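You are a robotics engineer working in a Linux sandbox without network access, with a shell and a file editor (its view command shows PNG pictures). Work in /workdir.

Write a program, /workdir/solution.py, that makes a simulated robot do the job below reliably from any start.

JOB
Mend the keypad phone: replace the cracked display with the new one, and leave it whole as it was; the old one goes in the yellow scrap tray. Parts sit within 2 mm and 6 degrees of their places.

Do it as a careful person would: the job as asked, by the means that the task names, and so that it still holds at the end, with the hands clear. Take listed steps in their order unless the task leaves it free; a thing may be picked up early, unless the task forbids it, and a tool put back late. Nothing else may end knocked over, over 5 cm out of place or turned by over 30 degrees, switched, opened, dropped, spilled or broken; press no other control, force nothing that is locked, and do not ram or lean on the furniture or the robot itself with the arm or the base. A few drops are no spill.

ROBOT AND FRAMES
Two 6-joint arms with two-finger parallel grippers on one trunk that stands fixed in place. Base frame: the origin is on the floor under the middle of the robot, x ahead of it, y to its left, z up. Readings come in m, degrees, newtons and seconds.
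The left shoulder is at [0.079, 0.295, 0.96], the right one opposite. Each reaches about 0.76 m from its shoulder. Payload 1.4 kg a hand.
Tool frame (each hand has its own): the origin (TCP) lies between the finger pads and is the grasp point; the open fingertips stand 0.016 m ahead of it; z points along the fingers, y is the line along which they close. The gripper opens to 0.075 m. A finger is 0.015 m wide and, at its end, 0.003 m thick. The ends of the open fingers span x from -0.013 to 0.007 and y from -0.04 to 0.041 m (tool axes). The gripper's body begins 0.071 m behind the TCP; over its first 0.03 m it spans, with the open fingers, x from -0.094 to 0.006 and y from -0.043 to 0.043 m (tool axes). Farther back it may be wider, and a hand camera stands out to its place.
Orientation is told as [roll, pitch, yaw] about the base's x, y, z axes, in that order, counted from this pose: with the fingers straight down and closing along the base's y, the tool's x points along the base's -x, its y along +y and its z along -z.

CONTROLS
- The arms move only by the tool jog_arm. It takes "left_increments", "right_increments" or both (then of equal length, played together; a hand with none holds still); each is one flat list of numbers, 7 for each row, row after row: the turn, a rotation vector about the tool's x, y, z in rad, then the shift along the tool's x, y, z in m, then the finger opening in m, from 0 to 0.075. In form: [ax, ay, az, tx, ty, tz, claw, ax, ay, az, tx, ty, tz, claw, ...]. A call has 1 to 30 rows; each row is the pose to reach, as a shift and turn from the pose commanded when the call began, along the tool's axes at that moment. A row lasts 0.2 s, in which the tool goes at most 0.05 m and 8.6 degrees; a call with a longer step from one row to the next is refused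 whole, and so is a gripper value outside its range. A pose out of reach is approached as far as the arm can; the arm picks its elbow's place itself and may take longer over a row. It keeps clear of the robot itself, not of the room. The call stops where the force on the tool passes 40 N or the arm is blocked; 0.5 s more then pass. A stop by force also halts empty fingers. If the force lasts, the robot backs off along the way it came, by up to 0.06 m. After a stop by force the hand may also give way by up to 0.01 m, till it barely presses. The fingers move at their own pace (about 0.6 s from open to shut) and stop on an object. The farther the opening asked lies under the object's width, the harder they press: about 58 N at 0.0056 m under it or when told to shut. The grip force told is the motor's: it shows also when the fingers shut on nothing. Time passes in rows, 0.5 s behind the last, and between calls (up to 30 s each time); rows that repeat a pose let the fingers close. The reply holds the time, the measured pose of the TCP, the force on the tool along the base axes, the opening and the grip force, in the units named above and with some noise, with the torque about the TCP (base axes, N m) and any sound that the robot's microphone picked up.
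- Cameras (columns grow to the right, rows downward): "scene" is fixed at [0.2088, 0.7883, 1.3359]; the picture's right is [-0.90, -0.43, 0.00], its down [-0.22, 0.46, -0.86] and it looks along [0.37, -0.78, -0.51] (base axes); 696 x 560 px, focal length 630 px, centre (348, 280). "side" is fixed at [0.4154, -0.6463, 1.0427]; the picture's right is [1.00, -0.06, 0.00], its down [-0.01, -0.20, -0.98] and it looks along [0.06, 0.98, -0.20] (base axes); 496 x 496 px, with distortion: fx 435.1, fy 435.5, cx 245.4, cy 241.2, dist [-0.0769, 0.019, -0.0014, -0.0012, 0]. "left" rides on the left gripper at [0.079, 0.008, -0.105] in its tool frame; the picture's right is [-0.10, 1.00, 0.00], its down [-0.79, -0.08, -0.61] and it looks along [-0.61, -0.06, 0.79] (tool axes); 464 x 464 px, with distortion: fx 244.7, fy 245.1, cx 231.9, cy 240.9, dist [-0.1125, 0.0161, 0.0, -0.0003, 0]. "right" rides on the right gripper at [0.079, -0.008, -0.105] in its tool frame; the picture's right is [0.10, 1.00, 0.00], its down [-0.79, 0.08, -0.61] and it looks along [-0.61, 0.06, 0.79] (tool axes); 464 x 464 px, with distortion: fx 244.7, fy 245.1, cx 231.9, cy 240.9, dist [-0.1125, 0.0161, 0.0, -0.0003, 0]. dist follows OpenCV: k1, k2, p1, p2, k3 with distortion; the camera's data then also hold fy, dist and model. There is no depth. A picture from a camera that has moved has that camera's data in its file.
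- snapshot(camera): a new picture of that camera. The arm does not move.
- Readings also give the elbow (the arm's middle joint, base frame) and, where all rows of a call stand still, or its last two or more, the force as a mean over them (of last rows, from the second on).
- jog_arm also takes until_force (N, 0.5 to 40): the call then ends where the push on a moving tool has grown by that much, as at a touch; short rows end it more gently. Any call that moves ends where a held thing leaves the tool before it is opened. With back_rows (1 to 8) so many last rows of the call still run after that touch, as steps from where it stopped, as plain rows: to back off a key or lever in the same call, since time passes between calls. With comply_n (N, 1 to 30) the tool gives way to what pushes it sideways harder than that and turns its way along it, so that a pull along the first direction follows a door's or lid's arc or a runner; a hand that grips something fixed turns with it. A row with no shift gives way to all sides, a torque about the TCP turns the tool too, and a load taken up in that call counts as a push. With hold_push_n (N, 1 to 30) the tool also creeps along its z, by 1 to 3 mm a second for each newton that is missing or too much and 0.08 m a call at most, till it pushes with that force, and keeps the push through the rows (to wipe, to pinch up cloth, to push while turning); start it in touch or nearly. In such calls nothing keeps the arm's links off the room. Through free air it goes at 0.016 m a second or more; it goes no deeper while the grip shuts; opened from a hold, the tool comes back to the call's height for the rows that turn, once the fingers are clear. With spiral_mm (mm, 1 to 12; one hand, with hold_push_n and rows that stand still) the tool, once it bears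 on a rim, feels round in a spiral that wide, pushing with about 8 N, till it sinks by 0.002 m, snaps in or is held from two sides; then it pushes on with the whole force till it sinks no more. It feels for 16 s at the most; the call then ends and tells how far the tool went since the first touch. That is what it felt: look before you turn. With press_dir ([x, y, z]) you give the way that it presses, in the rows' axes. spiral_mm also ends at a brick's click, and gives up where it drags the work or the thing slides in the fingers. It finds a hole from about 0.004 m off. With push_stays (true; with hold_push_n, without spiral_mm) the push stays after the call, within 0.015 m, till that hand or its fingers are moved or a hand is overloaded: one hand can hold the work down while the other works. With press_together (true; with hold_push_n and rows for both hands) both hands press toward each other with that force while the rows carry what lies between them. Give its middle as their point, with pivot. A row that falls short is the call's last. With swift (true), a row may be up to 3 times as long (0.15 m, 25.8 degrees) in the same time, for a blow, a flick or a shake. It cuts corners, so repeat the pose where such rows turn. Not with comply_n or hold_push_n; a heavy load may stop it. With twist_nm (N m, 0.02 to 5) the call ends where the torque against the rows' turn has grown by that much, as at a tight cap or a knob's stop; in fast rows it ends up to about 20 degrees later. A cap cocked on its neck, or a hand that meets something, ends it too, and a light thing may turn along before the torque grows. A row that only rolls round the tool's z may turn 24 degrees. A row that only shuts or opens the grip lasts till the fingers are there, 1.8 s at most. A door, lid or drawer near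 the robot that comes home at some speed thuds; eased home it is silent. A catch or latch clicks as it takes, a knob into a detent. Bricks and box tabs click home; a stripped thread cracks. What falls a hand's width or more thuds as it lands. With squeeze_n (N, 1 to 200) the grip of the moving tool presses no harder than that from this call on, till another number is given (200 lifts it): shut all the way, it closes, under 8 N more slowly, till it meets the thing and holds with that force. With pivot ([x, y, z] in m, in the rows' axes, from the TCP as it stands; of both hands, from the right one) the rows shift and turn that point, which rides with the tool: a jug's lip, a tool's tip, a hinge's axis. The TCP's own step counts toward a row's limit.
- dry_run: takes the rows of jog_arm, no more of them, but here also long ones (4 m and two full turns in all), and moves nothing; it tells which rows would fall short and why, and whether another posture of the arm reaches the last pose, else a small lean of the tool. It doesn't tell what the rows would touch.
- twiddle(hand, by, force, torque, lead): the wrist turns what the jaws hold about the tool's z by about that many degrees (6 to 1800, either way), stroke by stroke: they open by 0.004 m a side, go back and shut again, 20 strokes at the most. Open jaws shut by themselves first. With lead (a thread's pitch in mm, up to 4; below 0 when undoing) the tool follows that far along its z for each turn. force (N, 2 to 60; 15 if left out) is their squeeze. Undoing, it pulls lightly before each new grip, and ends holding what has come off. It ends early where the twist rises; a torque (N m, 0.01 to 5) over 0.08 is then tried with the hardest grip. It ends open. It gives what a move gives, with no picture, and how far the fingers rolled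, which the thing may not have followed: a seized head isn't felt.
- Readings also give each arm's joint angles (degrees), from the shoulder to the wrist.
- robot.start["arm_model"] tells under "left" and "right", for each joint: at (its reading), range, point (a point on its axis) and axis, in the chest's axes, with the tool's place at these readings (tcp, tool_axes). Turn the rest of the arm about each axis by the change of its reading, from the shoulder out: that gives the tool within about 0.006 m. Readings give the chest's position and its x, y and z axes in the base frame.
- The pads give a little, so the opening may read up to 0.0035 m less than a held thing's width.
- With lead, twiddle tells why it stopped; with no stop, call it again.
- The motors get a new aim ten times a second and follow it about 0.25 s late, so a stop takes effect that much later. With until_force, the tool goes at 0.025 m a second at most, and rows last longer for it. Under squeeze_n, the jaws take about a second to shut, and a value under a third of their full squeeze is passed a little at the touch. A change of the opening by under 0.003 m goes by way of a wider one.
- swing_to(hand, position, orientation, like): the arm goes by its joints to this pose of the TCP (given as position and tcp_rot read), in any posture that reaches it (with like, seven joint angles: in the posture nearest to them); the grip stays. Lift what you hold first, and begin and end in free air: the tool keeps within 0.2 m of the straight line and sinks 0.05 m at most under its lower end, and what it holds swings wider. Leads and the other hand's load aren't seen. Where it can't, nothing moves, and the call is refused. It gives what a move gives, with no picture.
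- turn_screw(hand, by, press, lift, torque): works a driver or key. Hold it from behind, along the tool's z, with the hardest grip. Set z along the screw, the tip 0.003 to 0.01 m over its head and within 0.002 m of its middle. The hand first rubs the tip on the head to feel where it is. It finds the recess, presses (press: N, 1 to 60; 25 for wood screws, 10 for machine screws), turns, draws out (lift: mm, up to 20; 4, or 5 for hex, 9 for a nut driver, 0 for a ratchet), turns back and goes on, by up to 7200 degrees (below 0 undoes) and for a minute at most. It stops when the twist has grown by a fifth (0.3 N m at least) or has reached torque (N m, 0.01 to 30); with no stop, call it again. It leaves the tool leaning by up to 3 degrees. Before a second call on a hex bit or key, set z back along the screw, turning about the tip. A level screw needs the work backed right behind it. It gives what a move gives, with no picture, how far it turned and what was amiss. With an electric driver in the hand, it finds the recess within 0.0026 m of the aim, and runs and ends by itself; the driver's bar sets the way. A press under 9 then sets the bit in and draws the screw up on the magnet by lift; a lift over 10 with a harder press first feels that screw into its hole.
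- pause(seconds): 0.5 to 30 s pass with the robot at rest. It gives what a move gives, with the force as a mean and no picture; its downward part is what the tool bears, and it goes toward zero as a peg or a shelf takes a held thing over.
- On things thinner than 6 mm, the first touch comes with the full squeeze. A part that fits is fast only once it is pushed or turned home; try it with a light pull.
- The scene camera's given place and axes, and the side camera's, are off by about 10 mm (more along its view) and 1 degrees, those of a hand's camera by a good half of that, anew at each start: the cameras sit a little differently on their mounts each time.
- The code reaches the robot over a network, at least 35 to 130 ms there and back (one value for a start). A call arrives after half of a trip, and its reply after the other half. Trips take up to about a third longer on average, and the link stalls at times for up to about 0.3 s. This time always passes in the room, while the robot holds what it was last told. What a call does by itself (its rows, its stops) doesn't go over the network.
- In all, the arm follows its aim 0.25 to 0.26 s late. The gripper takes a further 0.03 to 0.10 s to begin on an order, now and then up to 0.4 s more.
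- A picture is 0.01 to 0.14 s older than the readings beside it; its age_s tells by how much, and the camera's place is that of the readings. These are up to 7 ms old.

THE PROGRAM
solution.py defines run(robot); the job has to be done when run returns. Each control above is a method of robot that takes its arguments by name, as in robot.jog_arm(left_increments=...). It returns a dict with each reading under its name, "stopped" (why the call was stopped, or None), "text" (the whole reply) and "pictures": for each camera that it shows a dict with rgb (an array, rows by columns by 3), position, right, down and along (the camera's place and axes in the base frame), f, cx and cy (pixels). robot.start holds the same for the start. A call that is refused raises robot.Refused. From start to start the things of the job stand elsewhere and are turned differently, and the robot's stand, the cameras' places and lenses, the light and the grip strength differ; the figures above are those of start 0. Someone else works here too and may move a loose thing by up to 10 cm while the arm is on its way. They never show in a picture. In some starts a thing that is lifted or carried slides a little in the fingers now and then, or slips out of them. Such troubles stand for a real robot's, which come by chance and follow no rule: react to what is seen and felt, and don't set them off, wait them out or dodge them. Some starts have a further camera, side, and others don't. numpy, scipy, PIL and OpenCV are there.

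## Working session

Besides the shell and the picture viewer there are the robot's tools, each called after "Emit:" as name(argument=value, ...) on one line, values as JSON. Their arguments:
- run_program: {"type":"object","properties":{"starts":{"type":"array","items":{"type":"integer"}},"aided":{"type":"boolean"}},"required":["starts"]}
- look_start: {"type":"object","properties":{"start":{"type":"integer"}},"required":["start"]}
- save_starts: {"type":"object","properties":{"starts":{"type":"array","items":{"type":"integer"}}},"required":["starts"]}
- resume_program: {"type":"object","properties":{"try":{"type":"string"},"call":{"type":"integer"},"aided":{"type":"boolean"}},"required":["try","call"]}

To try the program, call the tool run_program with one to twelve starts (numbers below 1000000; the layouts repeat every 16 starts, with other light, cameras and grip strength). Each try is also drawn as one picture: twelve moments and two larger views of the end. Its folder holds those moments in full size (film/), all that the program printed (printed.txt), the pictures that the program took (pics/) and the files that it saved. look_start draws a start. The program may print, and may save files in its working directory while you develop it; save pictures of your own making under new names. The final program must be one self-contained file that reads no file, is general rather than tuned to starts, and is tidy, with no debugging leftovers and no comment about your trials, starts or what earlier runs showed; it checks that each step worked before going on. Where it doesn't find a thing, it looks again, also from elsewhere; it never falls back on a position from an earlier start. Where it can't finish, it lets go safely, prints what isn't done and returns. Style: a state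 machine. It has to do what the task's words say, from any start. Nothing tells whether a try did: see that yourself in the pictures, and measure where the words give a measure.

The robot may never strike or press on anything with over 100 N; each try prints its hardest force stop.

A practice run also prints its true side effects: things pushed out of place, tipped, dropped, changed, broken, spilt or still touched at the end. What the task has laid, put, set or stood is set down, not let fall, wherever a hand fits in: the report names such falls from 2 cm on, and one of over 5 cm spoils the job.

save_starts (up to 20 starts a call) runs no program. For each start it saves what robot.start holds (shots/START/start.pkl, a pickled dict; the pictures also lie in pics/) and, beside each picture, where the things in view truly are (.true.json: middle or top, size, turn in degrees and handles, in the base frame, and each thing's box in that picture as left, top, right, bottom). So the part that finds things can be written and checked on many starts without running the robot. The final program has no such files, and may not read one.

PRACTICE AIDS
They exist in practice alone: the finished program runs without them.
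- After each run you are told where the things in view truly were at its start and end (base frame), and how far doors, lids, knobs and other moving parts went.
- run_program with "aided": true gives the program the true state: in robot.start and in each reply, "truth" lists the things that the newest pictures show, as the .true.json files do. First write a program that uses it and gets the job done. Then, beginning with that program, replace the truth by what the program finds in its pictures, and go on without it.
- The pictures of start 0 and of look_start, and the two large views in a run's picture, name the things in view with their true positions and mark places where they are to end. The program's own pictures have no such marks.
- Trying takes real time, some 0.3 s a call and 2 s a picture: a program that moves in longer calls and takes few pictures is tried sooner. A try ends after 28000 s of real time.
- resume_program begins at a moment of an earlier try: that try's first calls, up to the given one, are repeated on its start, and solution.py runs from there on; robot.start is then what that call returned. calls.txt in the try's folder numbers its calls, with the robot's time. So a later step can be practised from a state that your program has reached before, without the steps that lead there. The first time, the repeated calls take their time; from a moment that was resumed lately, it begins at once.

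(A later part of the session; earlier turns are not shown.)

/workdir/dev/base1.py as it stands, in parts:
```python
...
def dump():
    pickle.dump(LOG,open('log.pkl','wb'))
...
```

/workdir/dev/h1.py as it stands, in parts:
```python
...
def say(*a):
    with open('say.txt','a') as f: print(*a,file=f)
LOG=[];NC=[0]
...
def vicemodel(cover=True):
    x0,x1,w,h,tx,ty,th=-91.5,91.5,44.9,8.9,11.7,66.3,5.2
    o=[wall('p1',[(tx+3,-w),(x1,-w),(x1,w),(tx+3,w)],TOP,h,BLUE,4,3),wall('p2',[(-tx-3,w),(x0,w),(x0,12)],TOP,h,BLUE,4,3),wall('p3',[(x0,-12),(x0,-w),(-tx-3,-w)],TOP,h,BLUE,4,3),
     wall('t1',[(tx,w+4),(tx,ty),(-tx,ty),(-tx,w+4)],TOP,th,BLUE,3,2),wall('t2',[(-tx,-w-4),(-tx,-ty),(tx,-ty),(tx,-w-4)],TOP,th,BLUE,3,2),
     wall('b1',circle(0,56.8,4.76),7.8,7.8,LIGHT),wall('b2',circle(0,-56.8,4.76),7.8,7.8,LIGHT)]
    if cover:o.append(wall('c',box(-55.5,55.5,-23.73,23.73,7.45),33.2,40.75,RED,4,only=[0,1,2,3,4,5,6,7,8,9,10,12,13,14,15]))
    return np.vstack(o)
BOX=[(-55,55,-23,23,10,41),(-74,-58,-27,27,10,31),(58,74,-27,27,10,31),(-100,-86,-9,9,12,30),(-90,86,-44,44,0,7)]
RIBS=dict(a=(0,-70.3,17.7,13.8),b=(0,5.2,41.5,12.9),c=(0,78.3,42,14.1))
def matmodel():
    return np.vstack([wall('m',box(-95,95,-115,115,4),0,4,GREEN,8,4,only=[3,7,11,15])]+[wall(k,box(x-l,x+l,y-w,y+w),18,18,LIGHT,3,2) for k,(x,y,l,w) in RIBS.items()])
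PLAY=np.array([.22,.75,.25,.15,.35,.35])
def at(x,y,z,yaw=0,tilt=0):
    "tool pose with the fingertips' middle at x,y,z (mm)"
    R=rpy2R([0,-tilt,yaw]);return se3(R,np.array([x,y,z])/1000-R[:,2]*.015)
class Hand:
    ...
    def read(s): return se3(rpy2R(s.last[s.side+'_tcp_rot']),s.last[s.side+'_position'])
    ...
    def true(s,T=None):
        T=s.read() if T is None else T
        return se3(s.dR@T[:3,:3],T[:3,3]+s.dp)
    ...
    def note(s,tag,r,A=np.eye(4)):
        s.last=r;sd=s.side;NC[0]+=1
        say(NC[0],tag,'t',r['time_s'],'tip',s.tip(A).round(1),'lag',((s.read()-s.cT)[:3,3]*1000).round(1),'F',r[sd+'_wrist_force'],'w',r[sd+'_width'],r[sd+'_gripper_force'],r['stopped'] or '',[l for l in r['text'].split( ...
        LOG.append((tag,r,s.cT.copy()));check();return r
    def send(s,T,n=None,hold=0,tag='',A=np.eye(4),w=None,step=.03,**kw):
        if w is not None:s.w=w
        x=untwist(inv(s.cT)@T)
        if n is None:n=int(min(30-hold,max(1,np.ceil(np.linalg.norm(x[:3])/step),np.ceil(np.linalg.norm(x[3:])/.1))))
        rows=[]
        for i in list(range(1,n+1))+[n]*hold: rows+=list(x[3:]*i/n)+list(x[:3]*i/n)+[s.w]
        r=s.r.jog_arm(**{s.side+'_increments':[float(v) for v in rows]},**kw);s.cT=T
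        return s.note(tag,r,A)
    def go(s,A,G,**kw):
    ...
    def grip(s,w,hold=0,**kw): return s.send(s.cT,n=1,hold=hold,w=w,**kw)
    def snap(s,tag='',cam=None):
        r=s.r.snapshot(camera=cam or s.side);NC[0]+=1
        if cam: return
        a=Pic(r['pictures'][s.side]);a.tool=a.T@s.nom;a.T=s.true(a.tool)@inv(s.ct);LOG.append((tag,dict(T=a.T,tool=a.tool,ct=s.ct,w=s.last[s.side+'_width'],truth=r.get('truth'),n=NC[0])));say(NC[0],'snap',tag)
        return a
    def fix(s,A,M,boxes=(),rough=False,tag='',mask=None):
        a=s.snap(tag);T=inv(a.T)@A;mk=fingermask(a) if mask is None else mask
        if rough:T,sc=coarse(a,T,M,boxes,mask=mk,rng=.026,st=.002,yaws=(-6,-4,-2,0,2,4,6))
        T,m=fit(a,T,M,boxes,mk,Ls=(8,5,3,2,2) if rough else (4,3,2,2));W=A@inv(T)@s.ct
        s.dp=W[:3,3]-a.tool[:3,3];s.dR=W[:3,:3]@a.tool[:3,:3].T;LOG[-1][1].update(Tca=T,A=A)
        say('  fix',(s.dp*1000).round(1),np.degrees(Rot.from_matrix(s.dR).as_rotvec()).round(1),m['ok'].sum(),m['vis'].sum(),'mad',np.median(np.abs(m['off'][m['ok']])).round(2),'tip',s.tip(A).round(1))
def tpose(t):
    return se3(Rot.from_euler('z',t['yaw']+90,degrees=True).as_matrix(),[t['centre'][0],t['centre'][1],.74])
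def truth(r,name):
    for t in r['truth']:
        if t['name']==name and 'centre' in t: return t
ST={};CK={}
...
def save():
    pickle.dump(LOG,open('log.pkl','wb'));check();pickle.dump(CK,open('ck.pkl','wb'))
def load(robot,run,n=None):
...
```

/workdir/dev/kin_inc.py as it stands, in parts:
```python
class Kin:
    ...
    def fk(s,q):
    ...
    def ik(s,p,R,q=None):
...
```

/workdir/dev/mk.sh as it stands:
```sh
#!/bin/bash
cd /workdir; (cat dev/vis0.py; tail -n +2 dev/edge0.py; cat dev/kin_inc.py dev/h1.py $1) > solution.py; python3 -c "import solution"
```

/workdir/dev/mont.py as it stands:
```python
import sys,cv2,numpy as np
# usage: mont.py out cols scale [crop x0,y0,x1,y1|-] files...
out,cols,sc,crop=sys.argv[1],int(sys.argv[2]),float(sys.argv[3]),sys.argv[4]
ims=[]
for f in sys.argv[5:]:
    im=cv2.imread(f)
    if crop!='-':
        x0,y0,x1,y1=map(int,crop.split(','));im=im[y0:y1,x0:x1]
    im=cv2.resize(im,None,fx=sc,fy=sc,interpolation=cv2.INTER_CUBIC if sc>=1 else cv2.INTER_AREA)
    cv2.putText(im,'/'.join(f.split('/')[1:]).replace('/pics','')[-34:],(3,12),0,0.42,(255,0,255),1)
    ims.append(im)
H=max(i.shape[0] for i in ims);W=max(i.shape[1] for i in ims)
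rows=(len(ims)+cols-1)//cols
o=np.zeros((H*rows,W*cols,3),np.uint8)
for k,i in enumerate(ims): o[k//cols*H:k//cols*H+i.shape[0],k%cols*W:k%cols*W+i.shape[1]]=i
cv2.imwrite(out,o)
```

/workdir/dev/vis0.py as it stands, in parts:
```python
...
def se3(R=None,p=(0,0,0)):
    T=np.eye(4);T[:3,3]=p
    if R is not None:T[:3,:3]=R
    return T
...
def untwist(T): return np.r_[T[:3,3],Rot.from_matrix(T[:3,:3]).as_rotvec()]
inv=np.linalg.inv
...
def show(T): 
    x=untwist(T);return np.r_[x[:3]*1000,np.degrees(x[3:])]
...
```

View /tmp/a.png

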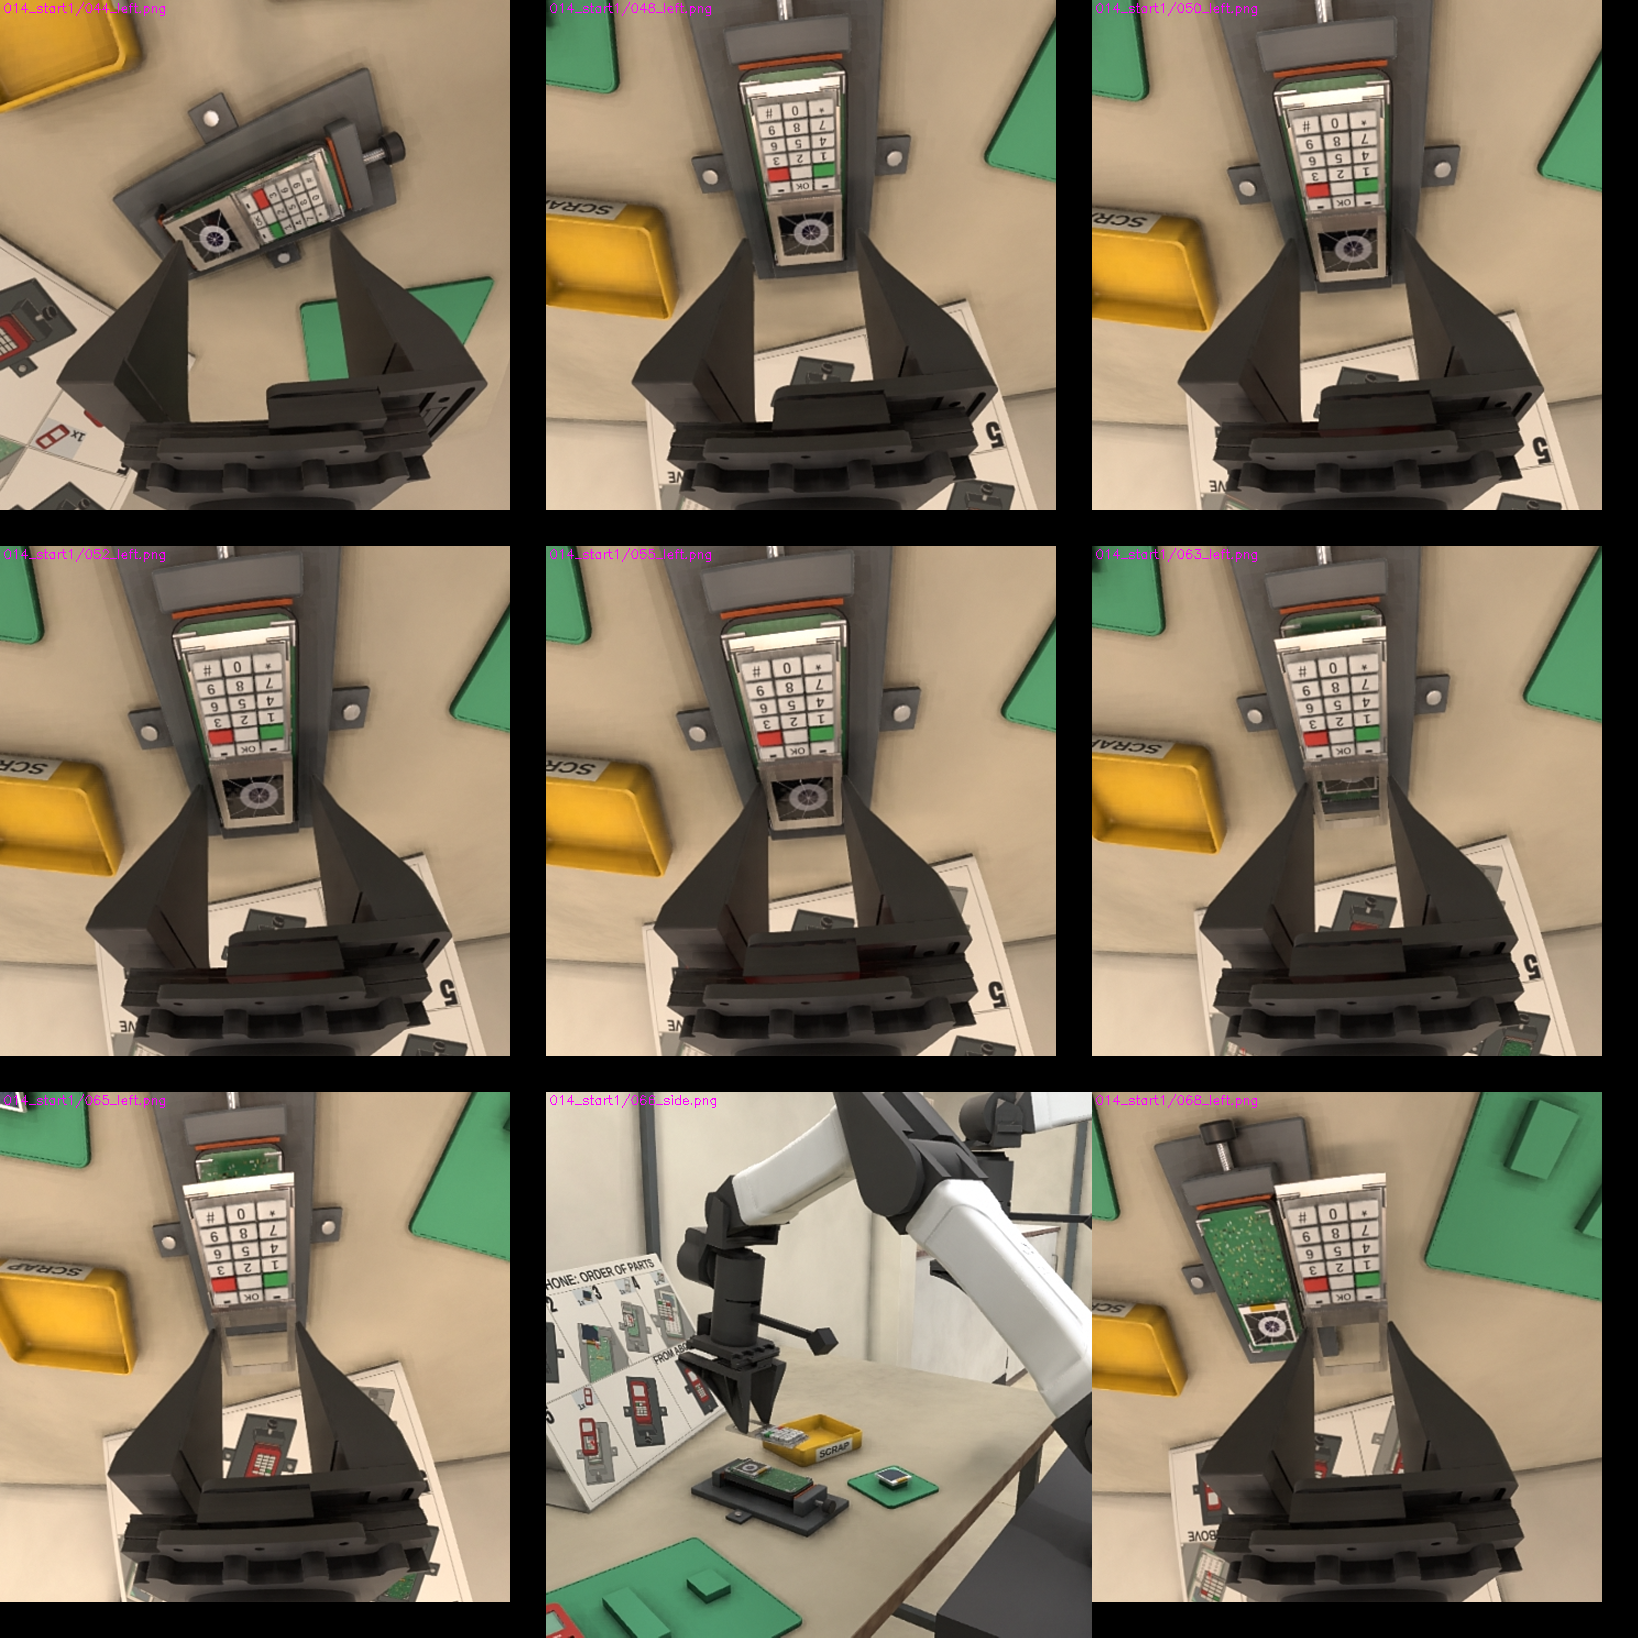

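```bash
cd /workdir; cat > dev/e4.py <<'E'
def pull(L,A,n=7,d=.005):
    T=L.cT.copy()
    for i in range(1,n+1): L.send(se3(None,[0,0,d*i])@T,n=2,hold=1,tag='pull',A=A)
def run(robot):
    st=load(robot,'014_start1',57);L,Rh,V,Mt=[st[k] for k in('L','Rh','V','Mt')];VM=vicemodel(False)
    try:
        x,y,_,_=RIBS['b']
        L.go(Mt,at(x+22,y,80,tilt=6),tag='mat');L.fix(Mt,matmodel(),(),True)
        L.go(Mt,at(x+22,y,40,tilt=6),tag='low')
        L.go(Mt,at(x+22,y,18,tilt=6),tag='low',step=.003,hold=2);L.snap('down')
        L.grip(.06,1,tag='open',A=Mt);L.snap('open')
        L.go(Mt,at(x+22,y,60,tilt=6),tag='up',w=.075);L.fix(Mt,matmodel())
        L.go(Mt,at(x,y+5,60,yaw=80,tilt=25),tag='side');L.fix(Mt,matmodel(),(),True)
        L.go(Mt,at(x,y,100,tilt=6),tag='up')
        L.go(V,at(0,0,100,tilt=6),tag='hover');L.fix(V,VM,BOX,True)
        L.go(V,at(5,0,60,tilt=6),tag='low');L.fix(V,VM,BOX)
        L.go(V,at(26,0,60,tilt=6),w=.046,tag='low');L.fix(V,VM,BOX)
        L.go(V,at(26,0,46,tilt=6),tag='lower',step=.003);L.fix(V,VM,BOX)
        L.go(V,at(26,0,35.5,tilt=6),tag='at',step=.002,hold=2);L.fix(V,VM,BOX)
        L.grip(.02,3,squeeze_n=25,tag='grip',A=V);L.fix(V,VM,BOX)
        pull(L,V,5);L.fix(V,VM,BOX)
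        L.go(V,at(26,0,80,tilt=6),tag='up');L.fix(V,VM,BOX)
        L.go(V,at(42,0,60,tilt=12),tag='far');L.fix(V,VM,BOX)
        L.go(V,at(26,0,80,tilt=6),tag='up')
        L.go(V,at(26,40,60,yaw=80),tag='side');L.fix(V,VM,BOX,True)
        L.go(V,at(26,0,80,tilt=6),tag='up');L.fix(V,VM,BOX,True)
    finally: save()
E
dev/mk.sh dev/e4.py; tail -1 runs/014_start1/calls.txt
```

```text
57 60.6 s snapshot
```

Emit:
resume_program(try="runs/014_start1", call=57, aided=true)

```text
start 1: the program ran to its end; ended at 105 s after 39 calls; force stops 0; side effects: kp frame is still touched; picture: runs/015_start1/film.png
truly, at the start (base frame, m): rubber keypad middle [0.468, 0.2, 0.78], turned -90.0 degrees; new display middle [0.38, 0.077, 0.756], turned -109.0 degrees; steel display frame middle [0.49, 0.2, 0.777], turned -90.0 degrees; red front cover middle [0.49, 0.2, 0.777], turned -90.0 degrees; cracked display middle [0.516, 0.2, 0.777], turned -90.0 degrees; yellow scrap tray top [0.542, 0.03, 0.744], turned -105.0 degrees; green spares mat middle [0.38, 0.077, 0.747], turned -109.0 degrees; green ribbed mat middle [0.435, 0.454, 0.749], turned -104.0 degrees; yellow scrap tray middle [0.542, 0.03, 0.754], turned -105.0 degrees
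truly, at the end (base frame, m): rubber keypad middle [0.469, 0.199, 0.813], turned -89.0 degrees; new display middle [0.38, 0.077, 0.756], turned -109.0 degrees; steel display frame middle [0.49, 0.199, 0.809], turned -89.0 degrees; red front cover middle [0.454, 0.531, 0.755], turned -104.0 degrees; cracked display middle [0.516, 0.2, 0.777], turned -90.0 degrees; yellow scrap tray top [0.542, 0.03, 0.744], turned -105.0 degrees; yellow scrap tray middle [0.542, 0.03, 0.754], turned -105.0 degrees; green spares mat middle [0.38, 0.077, 0.747], turned -109.0 degrees; keypad phone leaflet middle [0.793, 0.18, 0.873], turned -73.0 degrees; green ribbed mat middle [0.435, 0.454, 0.749], turned -104.0 degrees
```

```bash
cd /workdir; cat runs/015_start1/say.txt | grep -v snap; python3 dev/mont.py /tmp/a.png 4 1.3 70,0,400,320 $(ls runs/015_start1/pics/*.png | tail -15)
```

```text
58 mat t 62.6 tip [23.2  4.3 76.5  0.1 -6.2  0.3] lag [ 0.3 -2.3 -7.6] F [-4.2, -2.1, -0.5] w 0.0207 0.0  []
  fix [2.8 2.9 0.2] [-0.9 -1.3 -1.1] 219 234 mad 0.42 tip [24.2  7.6 78.5  1.2 -6.4  1. ]
60 low t 64.1 tip [17.7  2.8 32.2 -0.6 -4.8 -0. ] lag [-0.8 -2.4 -4.9] F [-1.8, -0.9, 2.2] w 0.0207 0.1  []
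61 low t 66.3 tip [21.9  5.2 17.4 -0.3 -5.6 -0. ] lag [-0.9 -2.4 -5.4] F [0.3, -0.6, -0.1] w 0.0207 0.0  []
63 open t 67.9 tip [21.8  4.9 16.1 -0.4 -5.9 -0. ] lag [-1.1 -2.6 -6.7] F [0.0, -0.4, -0.1] w 0.0605 0.1  []
65 up t 69.0 tip [22.5  4.9 62.7  0.5 -6.1  0.1] lag [ -5.3  -2.9 -16.9] F [2.1, 1.2, -1.3] w 0.075 0.1  []
  fix [ 2.5  3.3 -0.1] [-1.1 -1.1 -0.9] 212 225 mad 0.48 tip [22.1  5.  62.4  0.2 -6.   0.3]
67 side t 72.8 tip [ -3.8   9.   49.4   0.8 -24.2  80.4] lag [ -3.8  -2.7 -14.7] F [2.6, 1.2, -1.4] w 0.075 0.1  []
  fix [0.7 6.8 4.3] [-3.1 -0.3 -1.7] 193 218 mad 0.48 tip [ -6.4  11.5  53.5   0.8 -22.1  79.6]
69 up t 76.9 tip [-3.7  5.6 88.6 -0.5 -5.1  0.8] lag [-2.4  0.8 -7.3] F [-5.5, -1.4, 1.0] w 0.075 0.0  []
70 hover t 79.2 tip [-2.5 -2.8 91.7 -0.4 -4.6 -0. ] lag [-1.2 -2.  -3.8] F [-7.6, 2.3, -0.9] w 0.075 0.0  []
  fix [ 2.2 -0.9 -1.6] [-1.2 -0.8 -1.7] 136 136 mad 0.2 tip [ -0.8 -10.   85.8   1.5  -5.1  -0.2]
72 low t 80.5 tip [ 6.5  1.4 58.   0.  -6.3  0.2] lag [ 1.2 -2.8 -3.8] F [1.8, -0.2, 1.2] w 0.075 0.0  []
  fix [ 1.7 -1.2 -0.7] [-1.3 -0.8 -1.9] 113 113 mad 0.2 tip [ 5.9  1.  58.9 -0.2 -6.3  0. ]
74 low t 82.2 tip [24.4 -2.1 46.6 -0.4 -4.8  0.1] lag [-0.2 -3.2 -8.6] F [-8.3, 1.4, -0.6] w 0.0459 0.1  []
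  fix [ 0.6 -0.3 -0.9] [-2.1 -1.5 -2. ] 87 93 mad 0.18 tip [23.5 -1.4 46.5 -1.1 -5.4  0.1]
76 lower t 83.4 tip [26.6  1.3 46.3  0.2 -6.3  0.3] lag [-0.6  0.3 -8.2] F [-7.3, 1.7, 0.2] w 0.0459 0.0  []
  fix [ 1.   0.3 -1.2] [-1.3 -1.  -1.7] 90 97 mad 0.17 tip [26.9  2.  46.   0.9 -5.9  0.5]
78 at t 85.9 tip [24.5 -1.3 37.5  0.1 -5.7 -0.5] lag [ 0.8 -0.1 -4.3] F [-2.2, 0.8, 1.2] w 0.0459 0.1  []
  fix [ 1.6  1.3 -1.2] [-1.4 -1.  -1.6] 82 88 mad 0.19 tip [25.1 -0.3 37.5  0.1 -5.7 -0.4]
80 grip t 87.8 tip [25.   0.  35.3  0.1 -5.7 -0.5] lag [ 0.7  0.2 -6.5] F [3.5, -0.1, 1.3] w 0.0393 21.0  ['heard: pop']
  fix [ 1.5  1.1 -1.3] [-1.3 -0.9 -1.7] 80 87 mad 0.16 tip [24.9 -0.2 35.1  0.1 -5.6 -0.6]
82 pull t 89.2 tip [24.9 -0.1 35.3  0.1 -5.6 -0.6] lag [  0.7   0.3 -11.3] F [2.1, 0.2, 0.5] w 0.0393 21.1  []
83 pull t 90.4 tip [24.6 -0.1 35.5  0.1 -5.5 -0.6] lag [  0.5   0.3 -16.1] F [0.3, 0.5, -1.6] w 0.0393 21.3  []
85 pull t 92.7 tip [19.8  1.  43.   0.4 -4.4 -0.7] lag [ -4.1   1.4 -18.6] F [2.9, -0.6, -1.8] w 0.0393 20.8  ['heard: pop']
86 pull t 93.9 tip [17.8  1.4 46.3  0.5 -4.  -0.7] lag [ -6.    1.7 -20.3] F [0.0, 0.1, -0.9] w 0.0393 21.3  []
  fix [ 1.4  1.  -2.1] [-1.3 -0.9 -1.6] 90 98 mad 0.22 tip [17.7  1.3 45.6  0.5 -4.  -0.7]
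88 up t 95.1 tip [32.5 -0.2 97.  -0.6 -8.   0.5] lag [ -2.4  -1.1 -17.7] F [8.6, -1.9, 0.1] w 0.0393 21.2  []
  fix [ 2.3 -2.  -2.3] [-0.8 -0.2 -2. ] 119 129 mad 0.31 tip [33.2 -3.1 96.7 -0.1 -7.3  0.1]
90 far t 96.4 tip [ 40.   -1.4  51.1  -0.2 -11.3   0.3] lag [ -3.5  -4.1 -13.8] F [7.9, -2.1, -1.5] w 0.0393 20.9  []
  fix [ 0.9 -0.1 -0.4] [-1.7 -1.  -2.1] 89 92 mad 0.19 tip [ 38.9   0.3  53.   -1.2 -12.1   0.4]
92 up t 97.5 tip [22.3 -2.8 68.  -0.1 -4.8  0.3] lag [-1.7  0.  -7.2] F [-7.1, 2.2, -1.6] w 0.0393 21.6  []
93 side t 101.1 tip [22.8 38.5 47.4  1.2  0.5 80. ] lag [ -4.4  -2.1 -17.5] F [5.0, -0.6, -1.0] w 0.0393 21.1  []
  fix [-1.7  0.6  0.4] [-1.6 -2.9 -1.8] 122 142 mad 0.22 tip [20.6 39.3 48.2 -0.6  0.1 80.2]
95 up t 105.0 tip [23.2 -0.  68.5  0.1 -5.   0.2] lag [-1.2  0.2 -6.6] F [2.0, 0.0, 0.1] w 0.0393 20.9  []
  fix [ 1.1  0.2 -1.8] [-1.2 -1.3 -1.7] 101 106 mad 0.22 tip [25.7 -0.3 66.3  0.5 -3.5  0.3]
```

View /tmp/a.png

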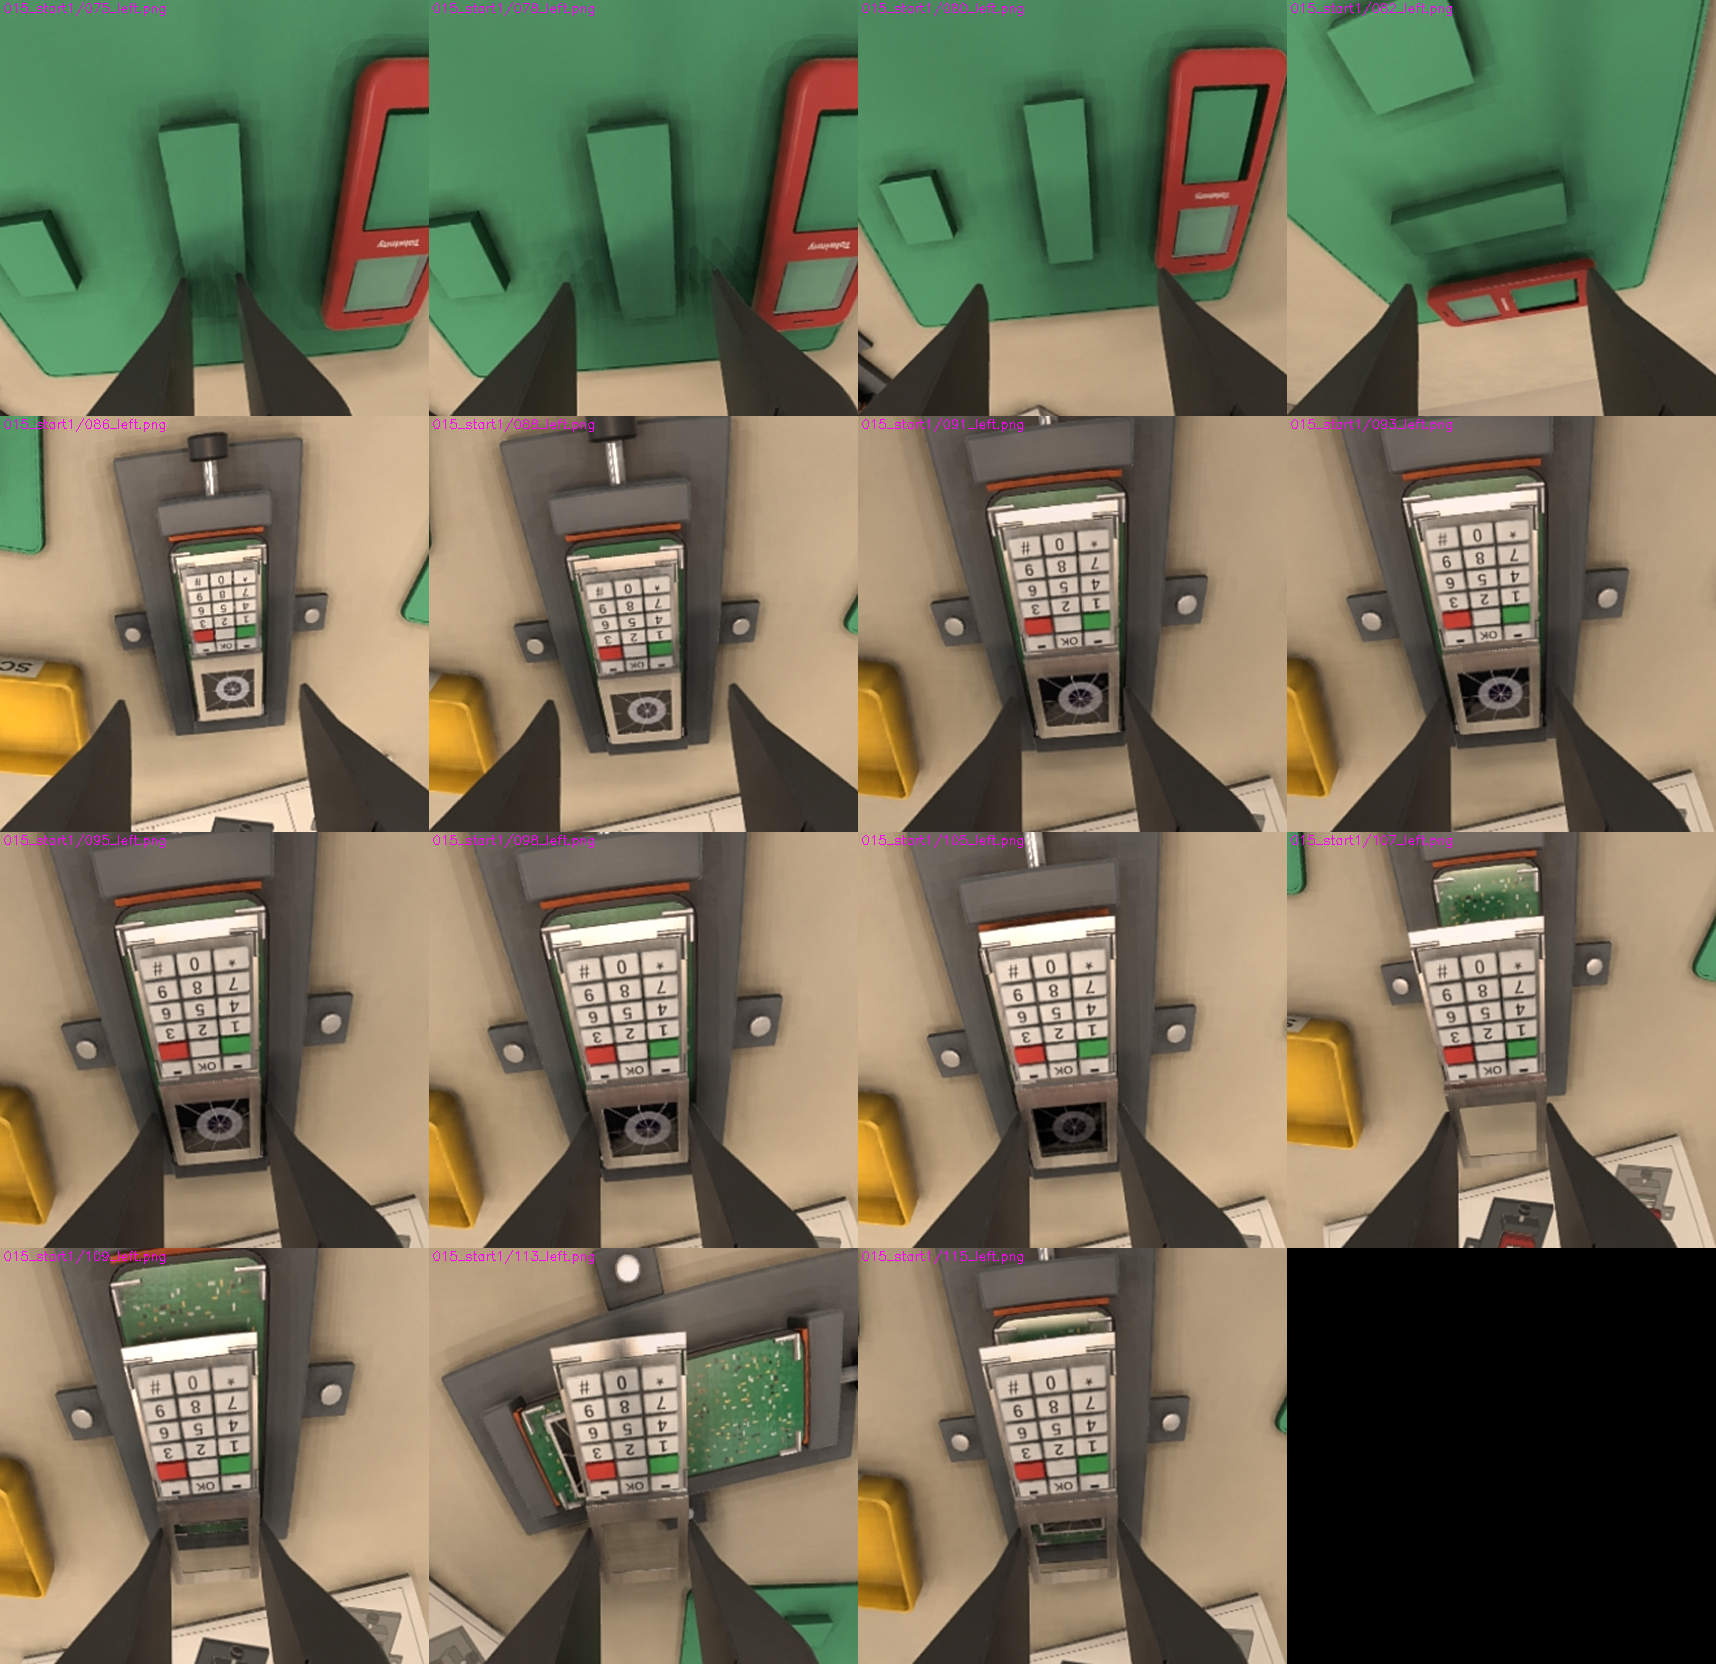

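```bash
cd /workdir; grep -n "^84\|heard" runs/015_start1/say.txt | cut -c1-200; cat >> dev/h1.py <<'E'
def qrows(L,qs,tag,A,w=None,**kw):
    if w is not None:L.w=w
    rows=[]
    for q in qs:
        p,R,_=L.kin.fk(q);T=se3(R,p);x=untwist(inv(L.cT)@T);rows+=list(x[3:])+list(x[:3])+[L.w]
    r=L.r.jog_arm(**{L.side+'_increments':[float(v) for v in rows]},**kw);L.cT=T
    return L.note(tag,r,A)
E
cat > dev/e5.py <<'E'
def run(robot):
    L=Hand(robot,'left');V=tpose(truth(robot.start,'red front cover'));ST.update(L=L,V=V);VM=vicemodel();out=[]
    try:
        L.go(V,at(0,0,110),w=.066,tag='hover');L.fix(V,VM,BOX,True)
        L.go(V,at(0,0,65),tag='low');L.fix(V,VM,BOX)
        rng=np.random.default_rng(1);alt=lambda a:[v*(-1)**i for i,v in enumerate(a)]
        modes=dict(m0=[0,0,0],m1=alt(np.linspace(1.5,.5,10))+[0],m2=list(np.repeat(alt(np.linspace(1.4,.6,7)),2))+[0],m3=alt(np.linspace(3,.5,12))+[0])
        dp,dR=L.dp.copy(),L.dR.copy()
        for name,amp in modes.items():
            for k in range(8):
                G=V@at(*(rng.uniform(-4,4,3)+[0,0,65]));q,_=L.kin.ik(G[:3,3]-dp,dR.T@G[:3,:3],L.q())
                qrows(L,[q+a*PLAY for a in amp],name,V);p,R,_=L.kin.fk(q);er=show(inv(se3(R,p))@L.read());eq=L.q()-q
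                if name!='m0':L.fix(V,VM,BOX);ev=show(inv(G)@L.true(LOG[-1][1]['tool']))
                else: ev=er*0
                if k%4==3:
                    a=L.read();L.grip(.05 if L.w>.06 else .066,2);say('   drift',show(inv(a)@L.read()))
                out.append((name,er,eq,ev));say('OUT',name,er.round(1),eq.round(2),ev.round(1))
    finally: save();pickle.dump(out,open('out.pkl','wb'))
E
dev/mk.sh dev/e5.py
```

```text
31:80 grip t 87.8 tip [25.   0.  35.3  0.1 -5.7 -0.5] lag [ 0.7  0.2 -6.5] F [3.5, -0.1, 1.3] w 0.0393 21.0  ['heard: pop']
36:84 pull t 91.5 tip [24.3  0.2 35.8  0.1 -5.4 -0.7] lag [  0.2   0.6 -20.8] F [-1.6, 0.9, -4.0] w 0.0393 21.0  ['heard: snap']
37:85 pull t 92.7 tip [19.8  1.  43.   0.4 -4.4 -0.7] lag [ -4.1   1.4 -18.6] F [2.9, -0.6, -1.8] w 0.0393 20.8  ['heard: pop']
```

Emit:
run_program(starts=[1], aided=true)

```text
start 1: the program ran to its end; ended at 107 s after 68 calls; force stops 0; side effects: none; picture: runs/016_start1/film.png
truly, at the start (base frame, m): rubber keypad middle [0.468, 0.2, 0.78], turned -90.0 degrees; new display middle [0.38, 0.077, 0.756], turned -109.0 degrees; steel display frame middle [0.49, 0.2, 0.777], turned -90.0 degrees; red front cover middle [0.49, 0.2, 0.777], turned -90.0 degrees; cracked display middle [0.516, 0.2, 0.777], turned -90.0 degrees; yellow scrap tray top [0.542, 0.03, 0.744], turned -105.0 degrees; green spares mat middle [0.38, 0.077, 0.747], turned -109.0 degrees; green ribbed mat middle [0.435, 0.454, 0.749], turned -104.0 degrees; yellow scrap tray middle [0.542, 0.03, 0.754], turned -105.0 degrees
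truly, at the end (base frame, m): rubber keypad middle [0.468, 0.2, 0.78], turned -90.0 degrees; new display middle [0.38, 0.077, 0.756], turned -109.0 degrees; steel display frame middle [0.49, 0.2, 0.777], turned -90.0 degrees; red front cover middle [0.49, 0.2, 0.777], turned -90.0 degrees; cracked display middle [0.516, 0.2, 0.777], turned -90.0 degrees; yellow scrap tray top [0.542, 0.03, 0.744], turned -105.0 degrees; green spares mat middle [0.38, 0.077, 0.747], turned -109.0 degrees; yellow scrap tray middle [0.542, 0.03, 0.754], turned -105.0 degrees; green ribbed mat middle [0.435, 0.454, 0.749], turned -104.0 degrees; keypad phone leaflet middle [0.793, 0.18, 0.873], turned -73.0 degrees
```

```bash
cd /workdir; grep "OUT\|drift" runs/016_start1/say.txt; python3 - <<'E'
import pickle,numpy as np
np.set_printoptions(precision=2,suppress=True,linewidth=170)
o=pickle.load(open('/workdir/runs/016_start1/out.pkl','rb'))
for m in('m0','m1','m2','m3'):
    print(m,*[np.array([e[i] for e in o if e[0]==m]).std(0) for i in(1,2,3)])
E
```

```text
OUT m0 [ 0.4 -1.2 -2.3 -0.2 -0.3  0.1] [ 0.19 -0.56  0.49 -0.2   0.27  0.16] [ 0. -0. -0. -0. -0.  0.]
OUT m0 [-2.   1.3 -3.  -0.1 -0.6  0.2] [-0.1  -0.47 -0.01 -0.1   0.29 -0.24] [-0.  0. -0. -0. -0.  0.]
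OUT m0 [-2.9  0.8 -2.1 -0.1 -0.6  0.2] [-0.04 -0.03 -0.51 -0.03  0.29 -0.18] [-0.  0. -0. -0. -0.  0.]
   drift [-1.23 -0.05 -2.69  0.1  -0.6  -0.02]
OUT m0 [ 3.2  0.9  9.9 -0.6  1.4  0.2] [ 0.02  1.33  0.08  0.02  0.28 -0.02] [ 0.  0.  0. -0.  0.  0.]
OUT m0 [ 4.1  0.6  5.5 -0.5  0.8  0.2] [ 0.11  0.09  1.24 -0.49  0.28 -0.03] [ 0.  0.  0. -0.  0.  0.]
OUT m0 [ 1.   2.6  1.9 -0.3 -0.   0.2] [-0.16 -0.45  1.34 -0.86  0.3  -0.3 ] [ 0.  0.  0. -0. -0.  0.]
OUT m0 [-0.8  1.5  4.4 -0.3 -0.   0.2] [-0.1   0.31  0.44 -0.73  0.3  -0.23] [-0.  0.  0. -0. -0.  0.]
   drift [ 1.82  0.46 -0.61  0.    0.5   0.01]
OUT m0 [ 0.3  0.7  6.  -0.3  0.2  0.1] [ 0.02  0.33  0.83 -0.83  0.29 -0.11] [ 0.  0.  0. -0.  0.  0.]
OUT m1 [-0.2 -0.1 -0.8  0.1 -0.   0.1] [-0.03 -0.01 -0.18  0.12 -0.02 -0.06] [-0.2 -2.1 -0.   0.2  0.4  0.4]
OUT m1 [ 1.3  0.8  2.   0.1  0.5 -0. ] [-0.17  0.25  0.15  0.13 -0.09 -0.11] [ 1.7  0.1  2.6  0.1  0.3 -0.1]
OUT m1 [ 1.8  0.5  1.4  0.1  0.4 -0.1] [-0.07 -0.04  0.51 -0.05 -0.09 -0.  ] [ 1.8 -0.3  2.2  0.1  0.3 -0.2]
   drift [-0.4  -0.01 -0.12 -0.   -0.1  -0.  ]
OUT m1 [ 0.9 -0.9 -2.2 -0.1  0.2  0.2] [ 0.14 -0.04 -0.39  0.65  0.08 -0.  ] [ 0.4 -2.3 -1.4  0.1  0.3  0.3]
OUT m1 [-0.1 -0.8  2.4 -0.   0.2  0.3] [ 0.02  0.34 -0.02 -0.2  -0.01 -0.22] [ 0.2 -1.9  3.  -0.1  0.2  0.4]
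OUT m1 [1.4 0.2 3.5 0.1 0.4 0.3] [-0.08  0.11  0.78 -0.47 -0.11 -0.31] [ 1.9 -0.7  4.2  0.1  0.2  0.3]
OUT m1 [ 0.2  0.   0.6  0.1  0.2 -0.1] [-0.12  0.12 -0.03  0.03 -0.1   0.04] [ 0.8 -0.4  1.2  0.1 -0.1 -0.1]
   drift [ 0.09  0.3   0.11  0.    0.   -0.1 ]
OUT m1 [-0.2  0.1  0.2  0.1  0.2 -0.1] [-0.11  0.25 -0.32  0.19 -0.11  0.05] [ 0.1 -1.8  1.1  0.1  0.2 -0. ]
OUT m2 [-0.7 -0.4 -1.3 -0.  -0.3  0.1] [ 0.   -0.28  0.23 -0.22  0.08 -0.03] [-0.1 -1.6 -0.5  0.  -0.4  0.2]
OUT m2 [ 1.1  1.3  1.4 -0.1  0.4 -0. ] [-0.14  0.04  0.31  0.07  0.1  -0.08] [ 1.4  0.3  2.3 -0.1  0.3  0.1]
OUT m2 [ 1.6  1.4  3.  -0.2  0.6 -0.1] [-0.16  0.28  0.29  0.05  0.11 -0.  ] [ 1.9  0.1  3.8 -0.2  0.5 -0.1]
   drift [-0.44 -0.13  0.98  0.   -0.2  -0.  ]
OUT m2 [ 0.9 -0.3 -0.1 -0.1  0.4  0.1] [-0.01  0.32 -0.54  0.65  0.07 -0.05] [ 0.9 -1.7  0.4 -0.1  0.3  0.2]
OUT m2 [ 0.1  0.7  1.6 -0.2  0.4 -0.1] [-0.11  0.44 -0.35  0.33  0.11  0.05] [ 0.5 -0.6  2.7 -0.1  0.4 -0. ]
OUT m2 [ 2.9 -0.1  3.5 -0.2  0.7 -0. ] [ 0.03  0.2   0.58 -0.05  0.08  0.09] [ 2.9 -1.1  4.1 -0.1  0.5 -0. ]
OUT m2 [ 1.8 -0.4  3.6 -0.1  0.7 -0.1] [ 0.05  0.51  0.06  0.16 -0.01  0.21] [ 2.5 -0.8  4.2  0.   0.6 -0.2]
   drift [-0.34 -0.14  1.18  0.1  -0.2  -0.  ]
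OUT m2 [-1.2 -0.6 -1.  -0.1 -0.  -0.2] [ 0.05  0.42 -1.08  0.59  0.1   0.22] [-1.4 -1.2 -0.3  0.1 -0.  -0.2]
OUT m3 [-1.1 -0.3 -0.7 -0.1  0.1  0.3] [-0.01  0.51 -1.03  0.65  0.09 -0.15] [-1.  -1.1 -0.1 -0.   0.2  0.3]
OUT m3 [ 1.5 -0.1  1.4 -0.2  0.3 -0. ] [ 0.05 -0.05  0.54 -0.17  0.09  0.11] [ 1.4 -1.2  2.  -0.2  0.2 -0. ]
OUT m3 [ 2.5  0.8  2.  -0.   0.3 -0.1] [-0.11 -0.41  1.38 -0.64 -0.03  0.06] [ 2.7 -0.7  2.8  0.1  0.4  0.1]
   drift [ 0.2  -0.1   0.01 -0.    0.    0.  ]
OUT m3 [ 0.8 -0.8  0.7  0.1  0.1  0.3] [ 0.08 -0.15  0.46 -0.28 -0.12 -0.16] [ 1.2 -2.8  1.4  0.1  0.   0.4]
OUT m3 [ 1.3 -0.7  1.3 -0.   0.1  0.1] [ 0.05 -0.35  0.92 -0.55  0.    0.11] [ 1.7 -2.1  2.1  0.   0.1  0.1]
OUT m3 [ 0.9  0.7  3.7 -0.   0.4  0.1] [-0.1   0.28  0.49 -0.35 -0.1  -0.24] [ 1.7 -0.4  4.4 -0.   0.3  0.2]
OUT m3 [ 0.8  0.4 -1.1 -0.   0.2 -0. ] [-0.07 -0.06 -0.02  0.3  -0.1  -0.01] [ 1.1 -0.4 -0.3 -0.   0.1  0. ]
   drift [-0.42 -0.63  0.67 -0.   -0.2   0.1 ]
OUT m3 [ 1.9  0.2  0.4 -0.   0.4  0.1] [ 0.06 -0.14  0.36  0.1  -0.1  -0.07] [ 2.5 -1.2  1.2  0.1  0.2  0.1]
m0 [2.22 1.01 4.4  0.17 0.65 0.05] [0.11 0.58 0.59 0.35 0.01 0.14] [0. 0. 0. 0. 0. 0.]
m1 [0.76 0.55 1.71 0.07 0.15 0.16] [0.09 0.14 0.38 0.3  0.07 0.12] [0.78 0.89 1.66 0.08 0.14 0.23]
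m2 [1.27 0.75 1.84 0.06 0.33 0.1 ] [0.08 0.24 0.52 0.29 0.04 0.11] [1.31 0.67 1.84 0.08 0.32 0.16]
m3 [0.97 0.55 1.43 0.08 0.12 0.13] [0.07 0.29 0.66 0.41 0.08 0.12] [1.06 0.78 1.42 0.09 0.11 0.12]
```

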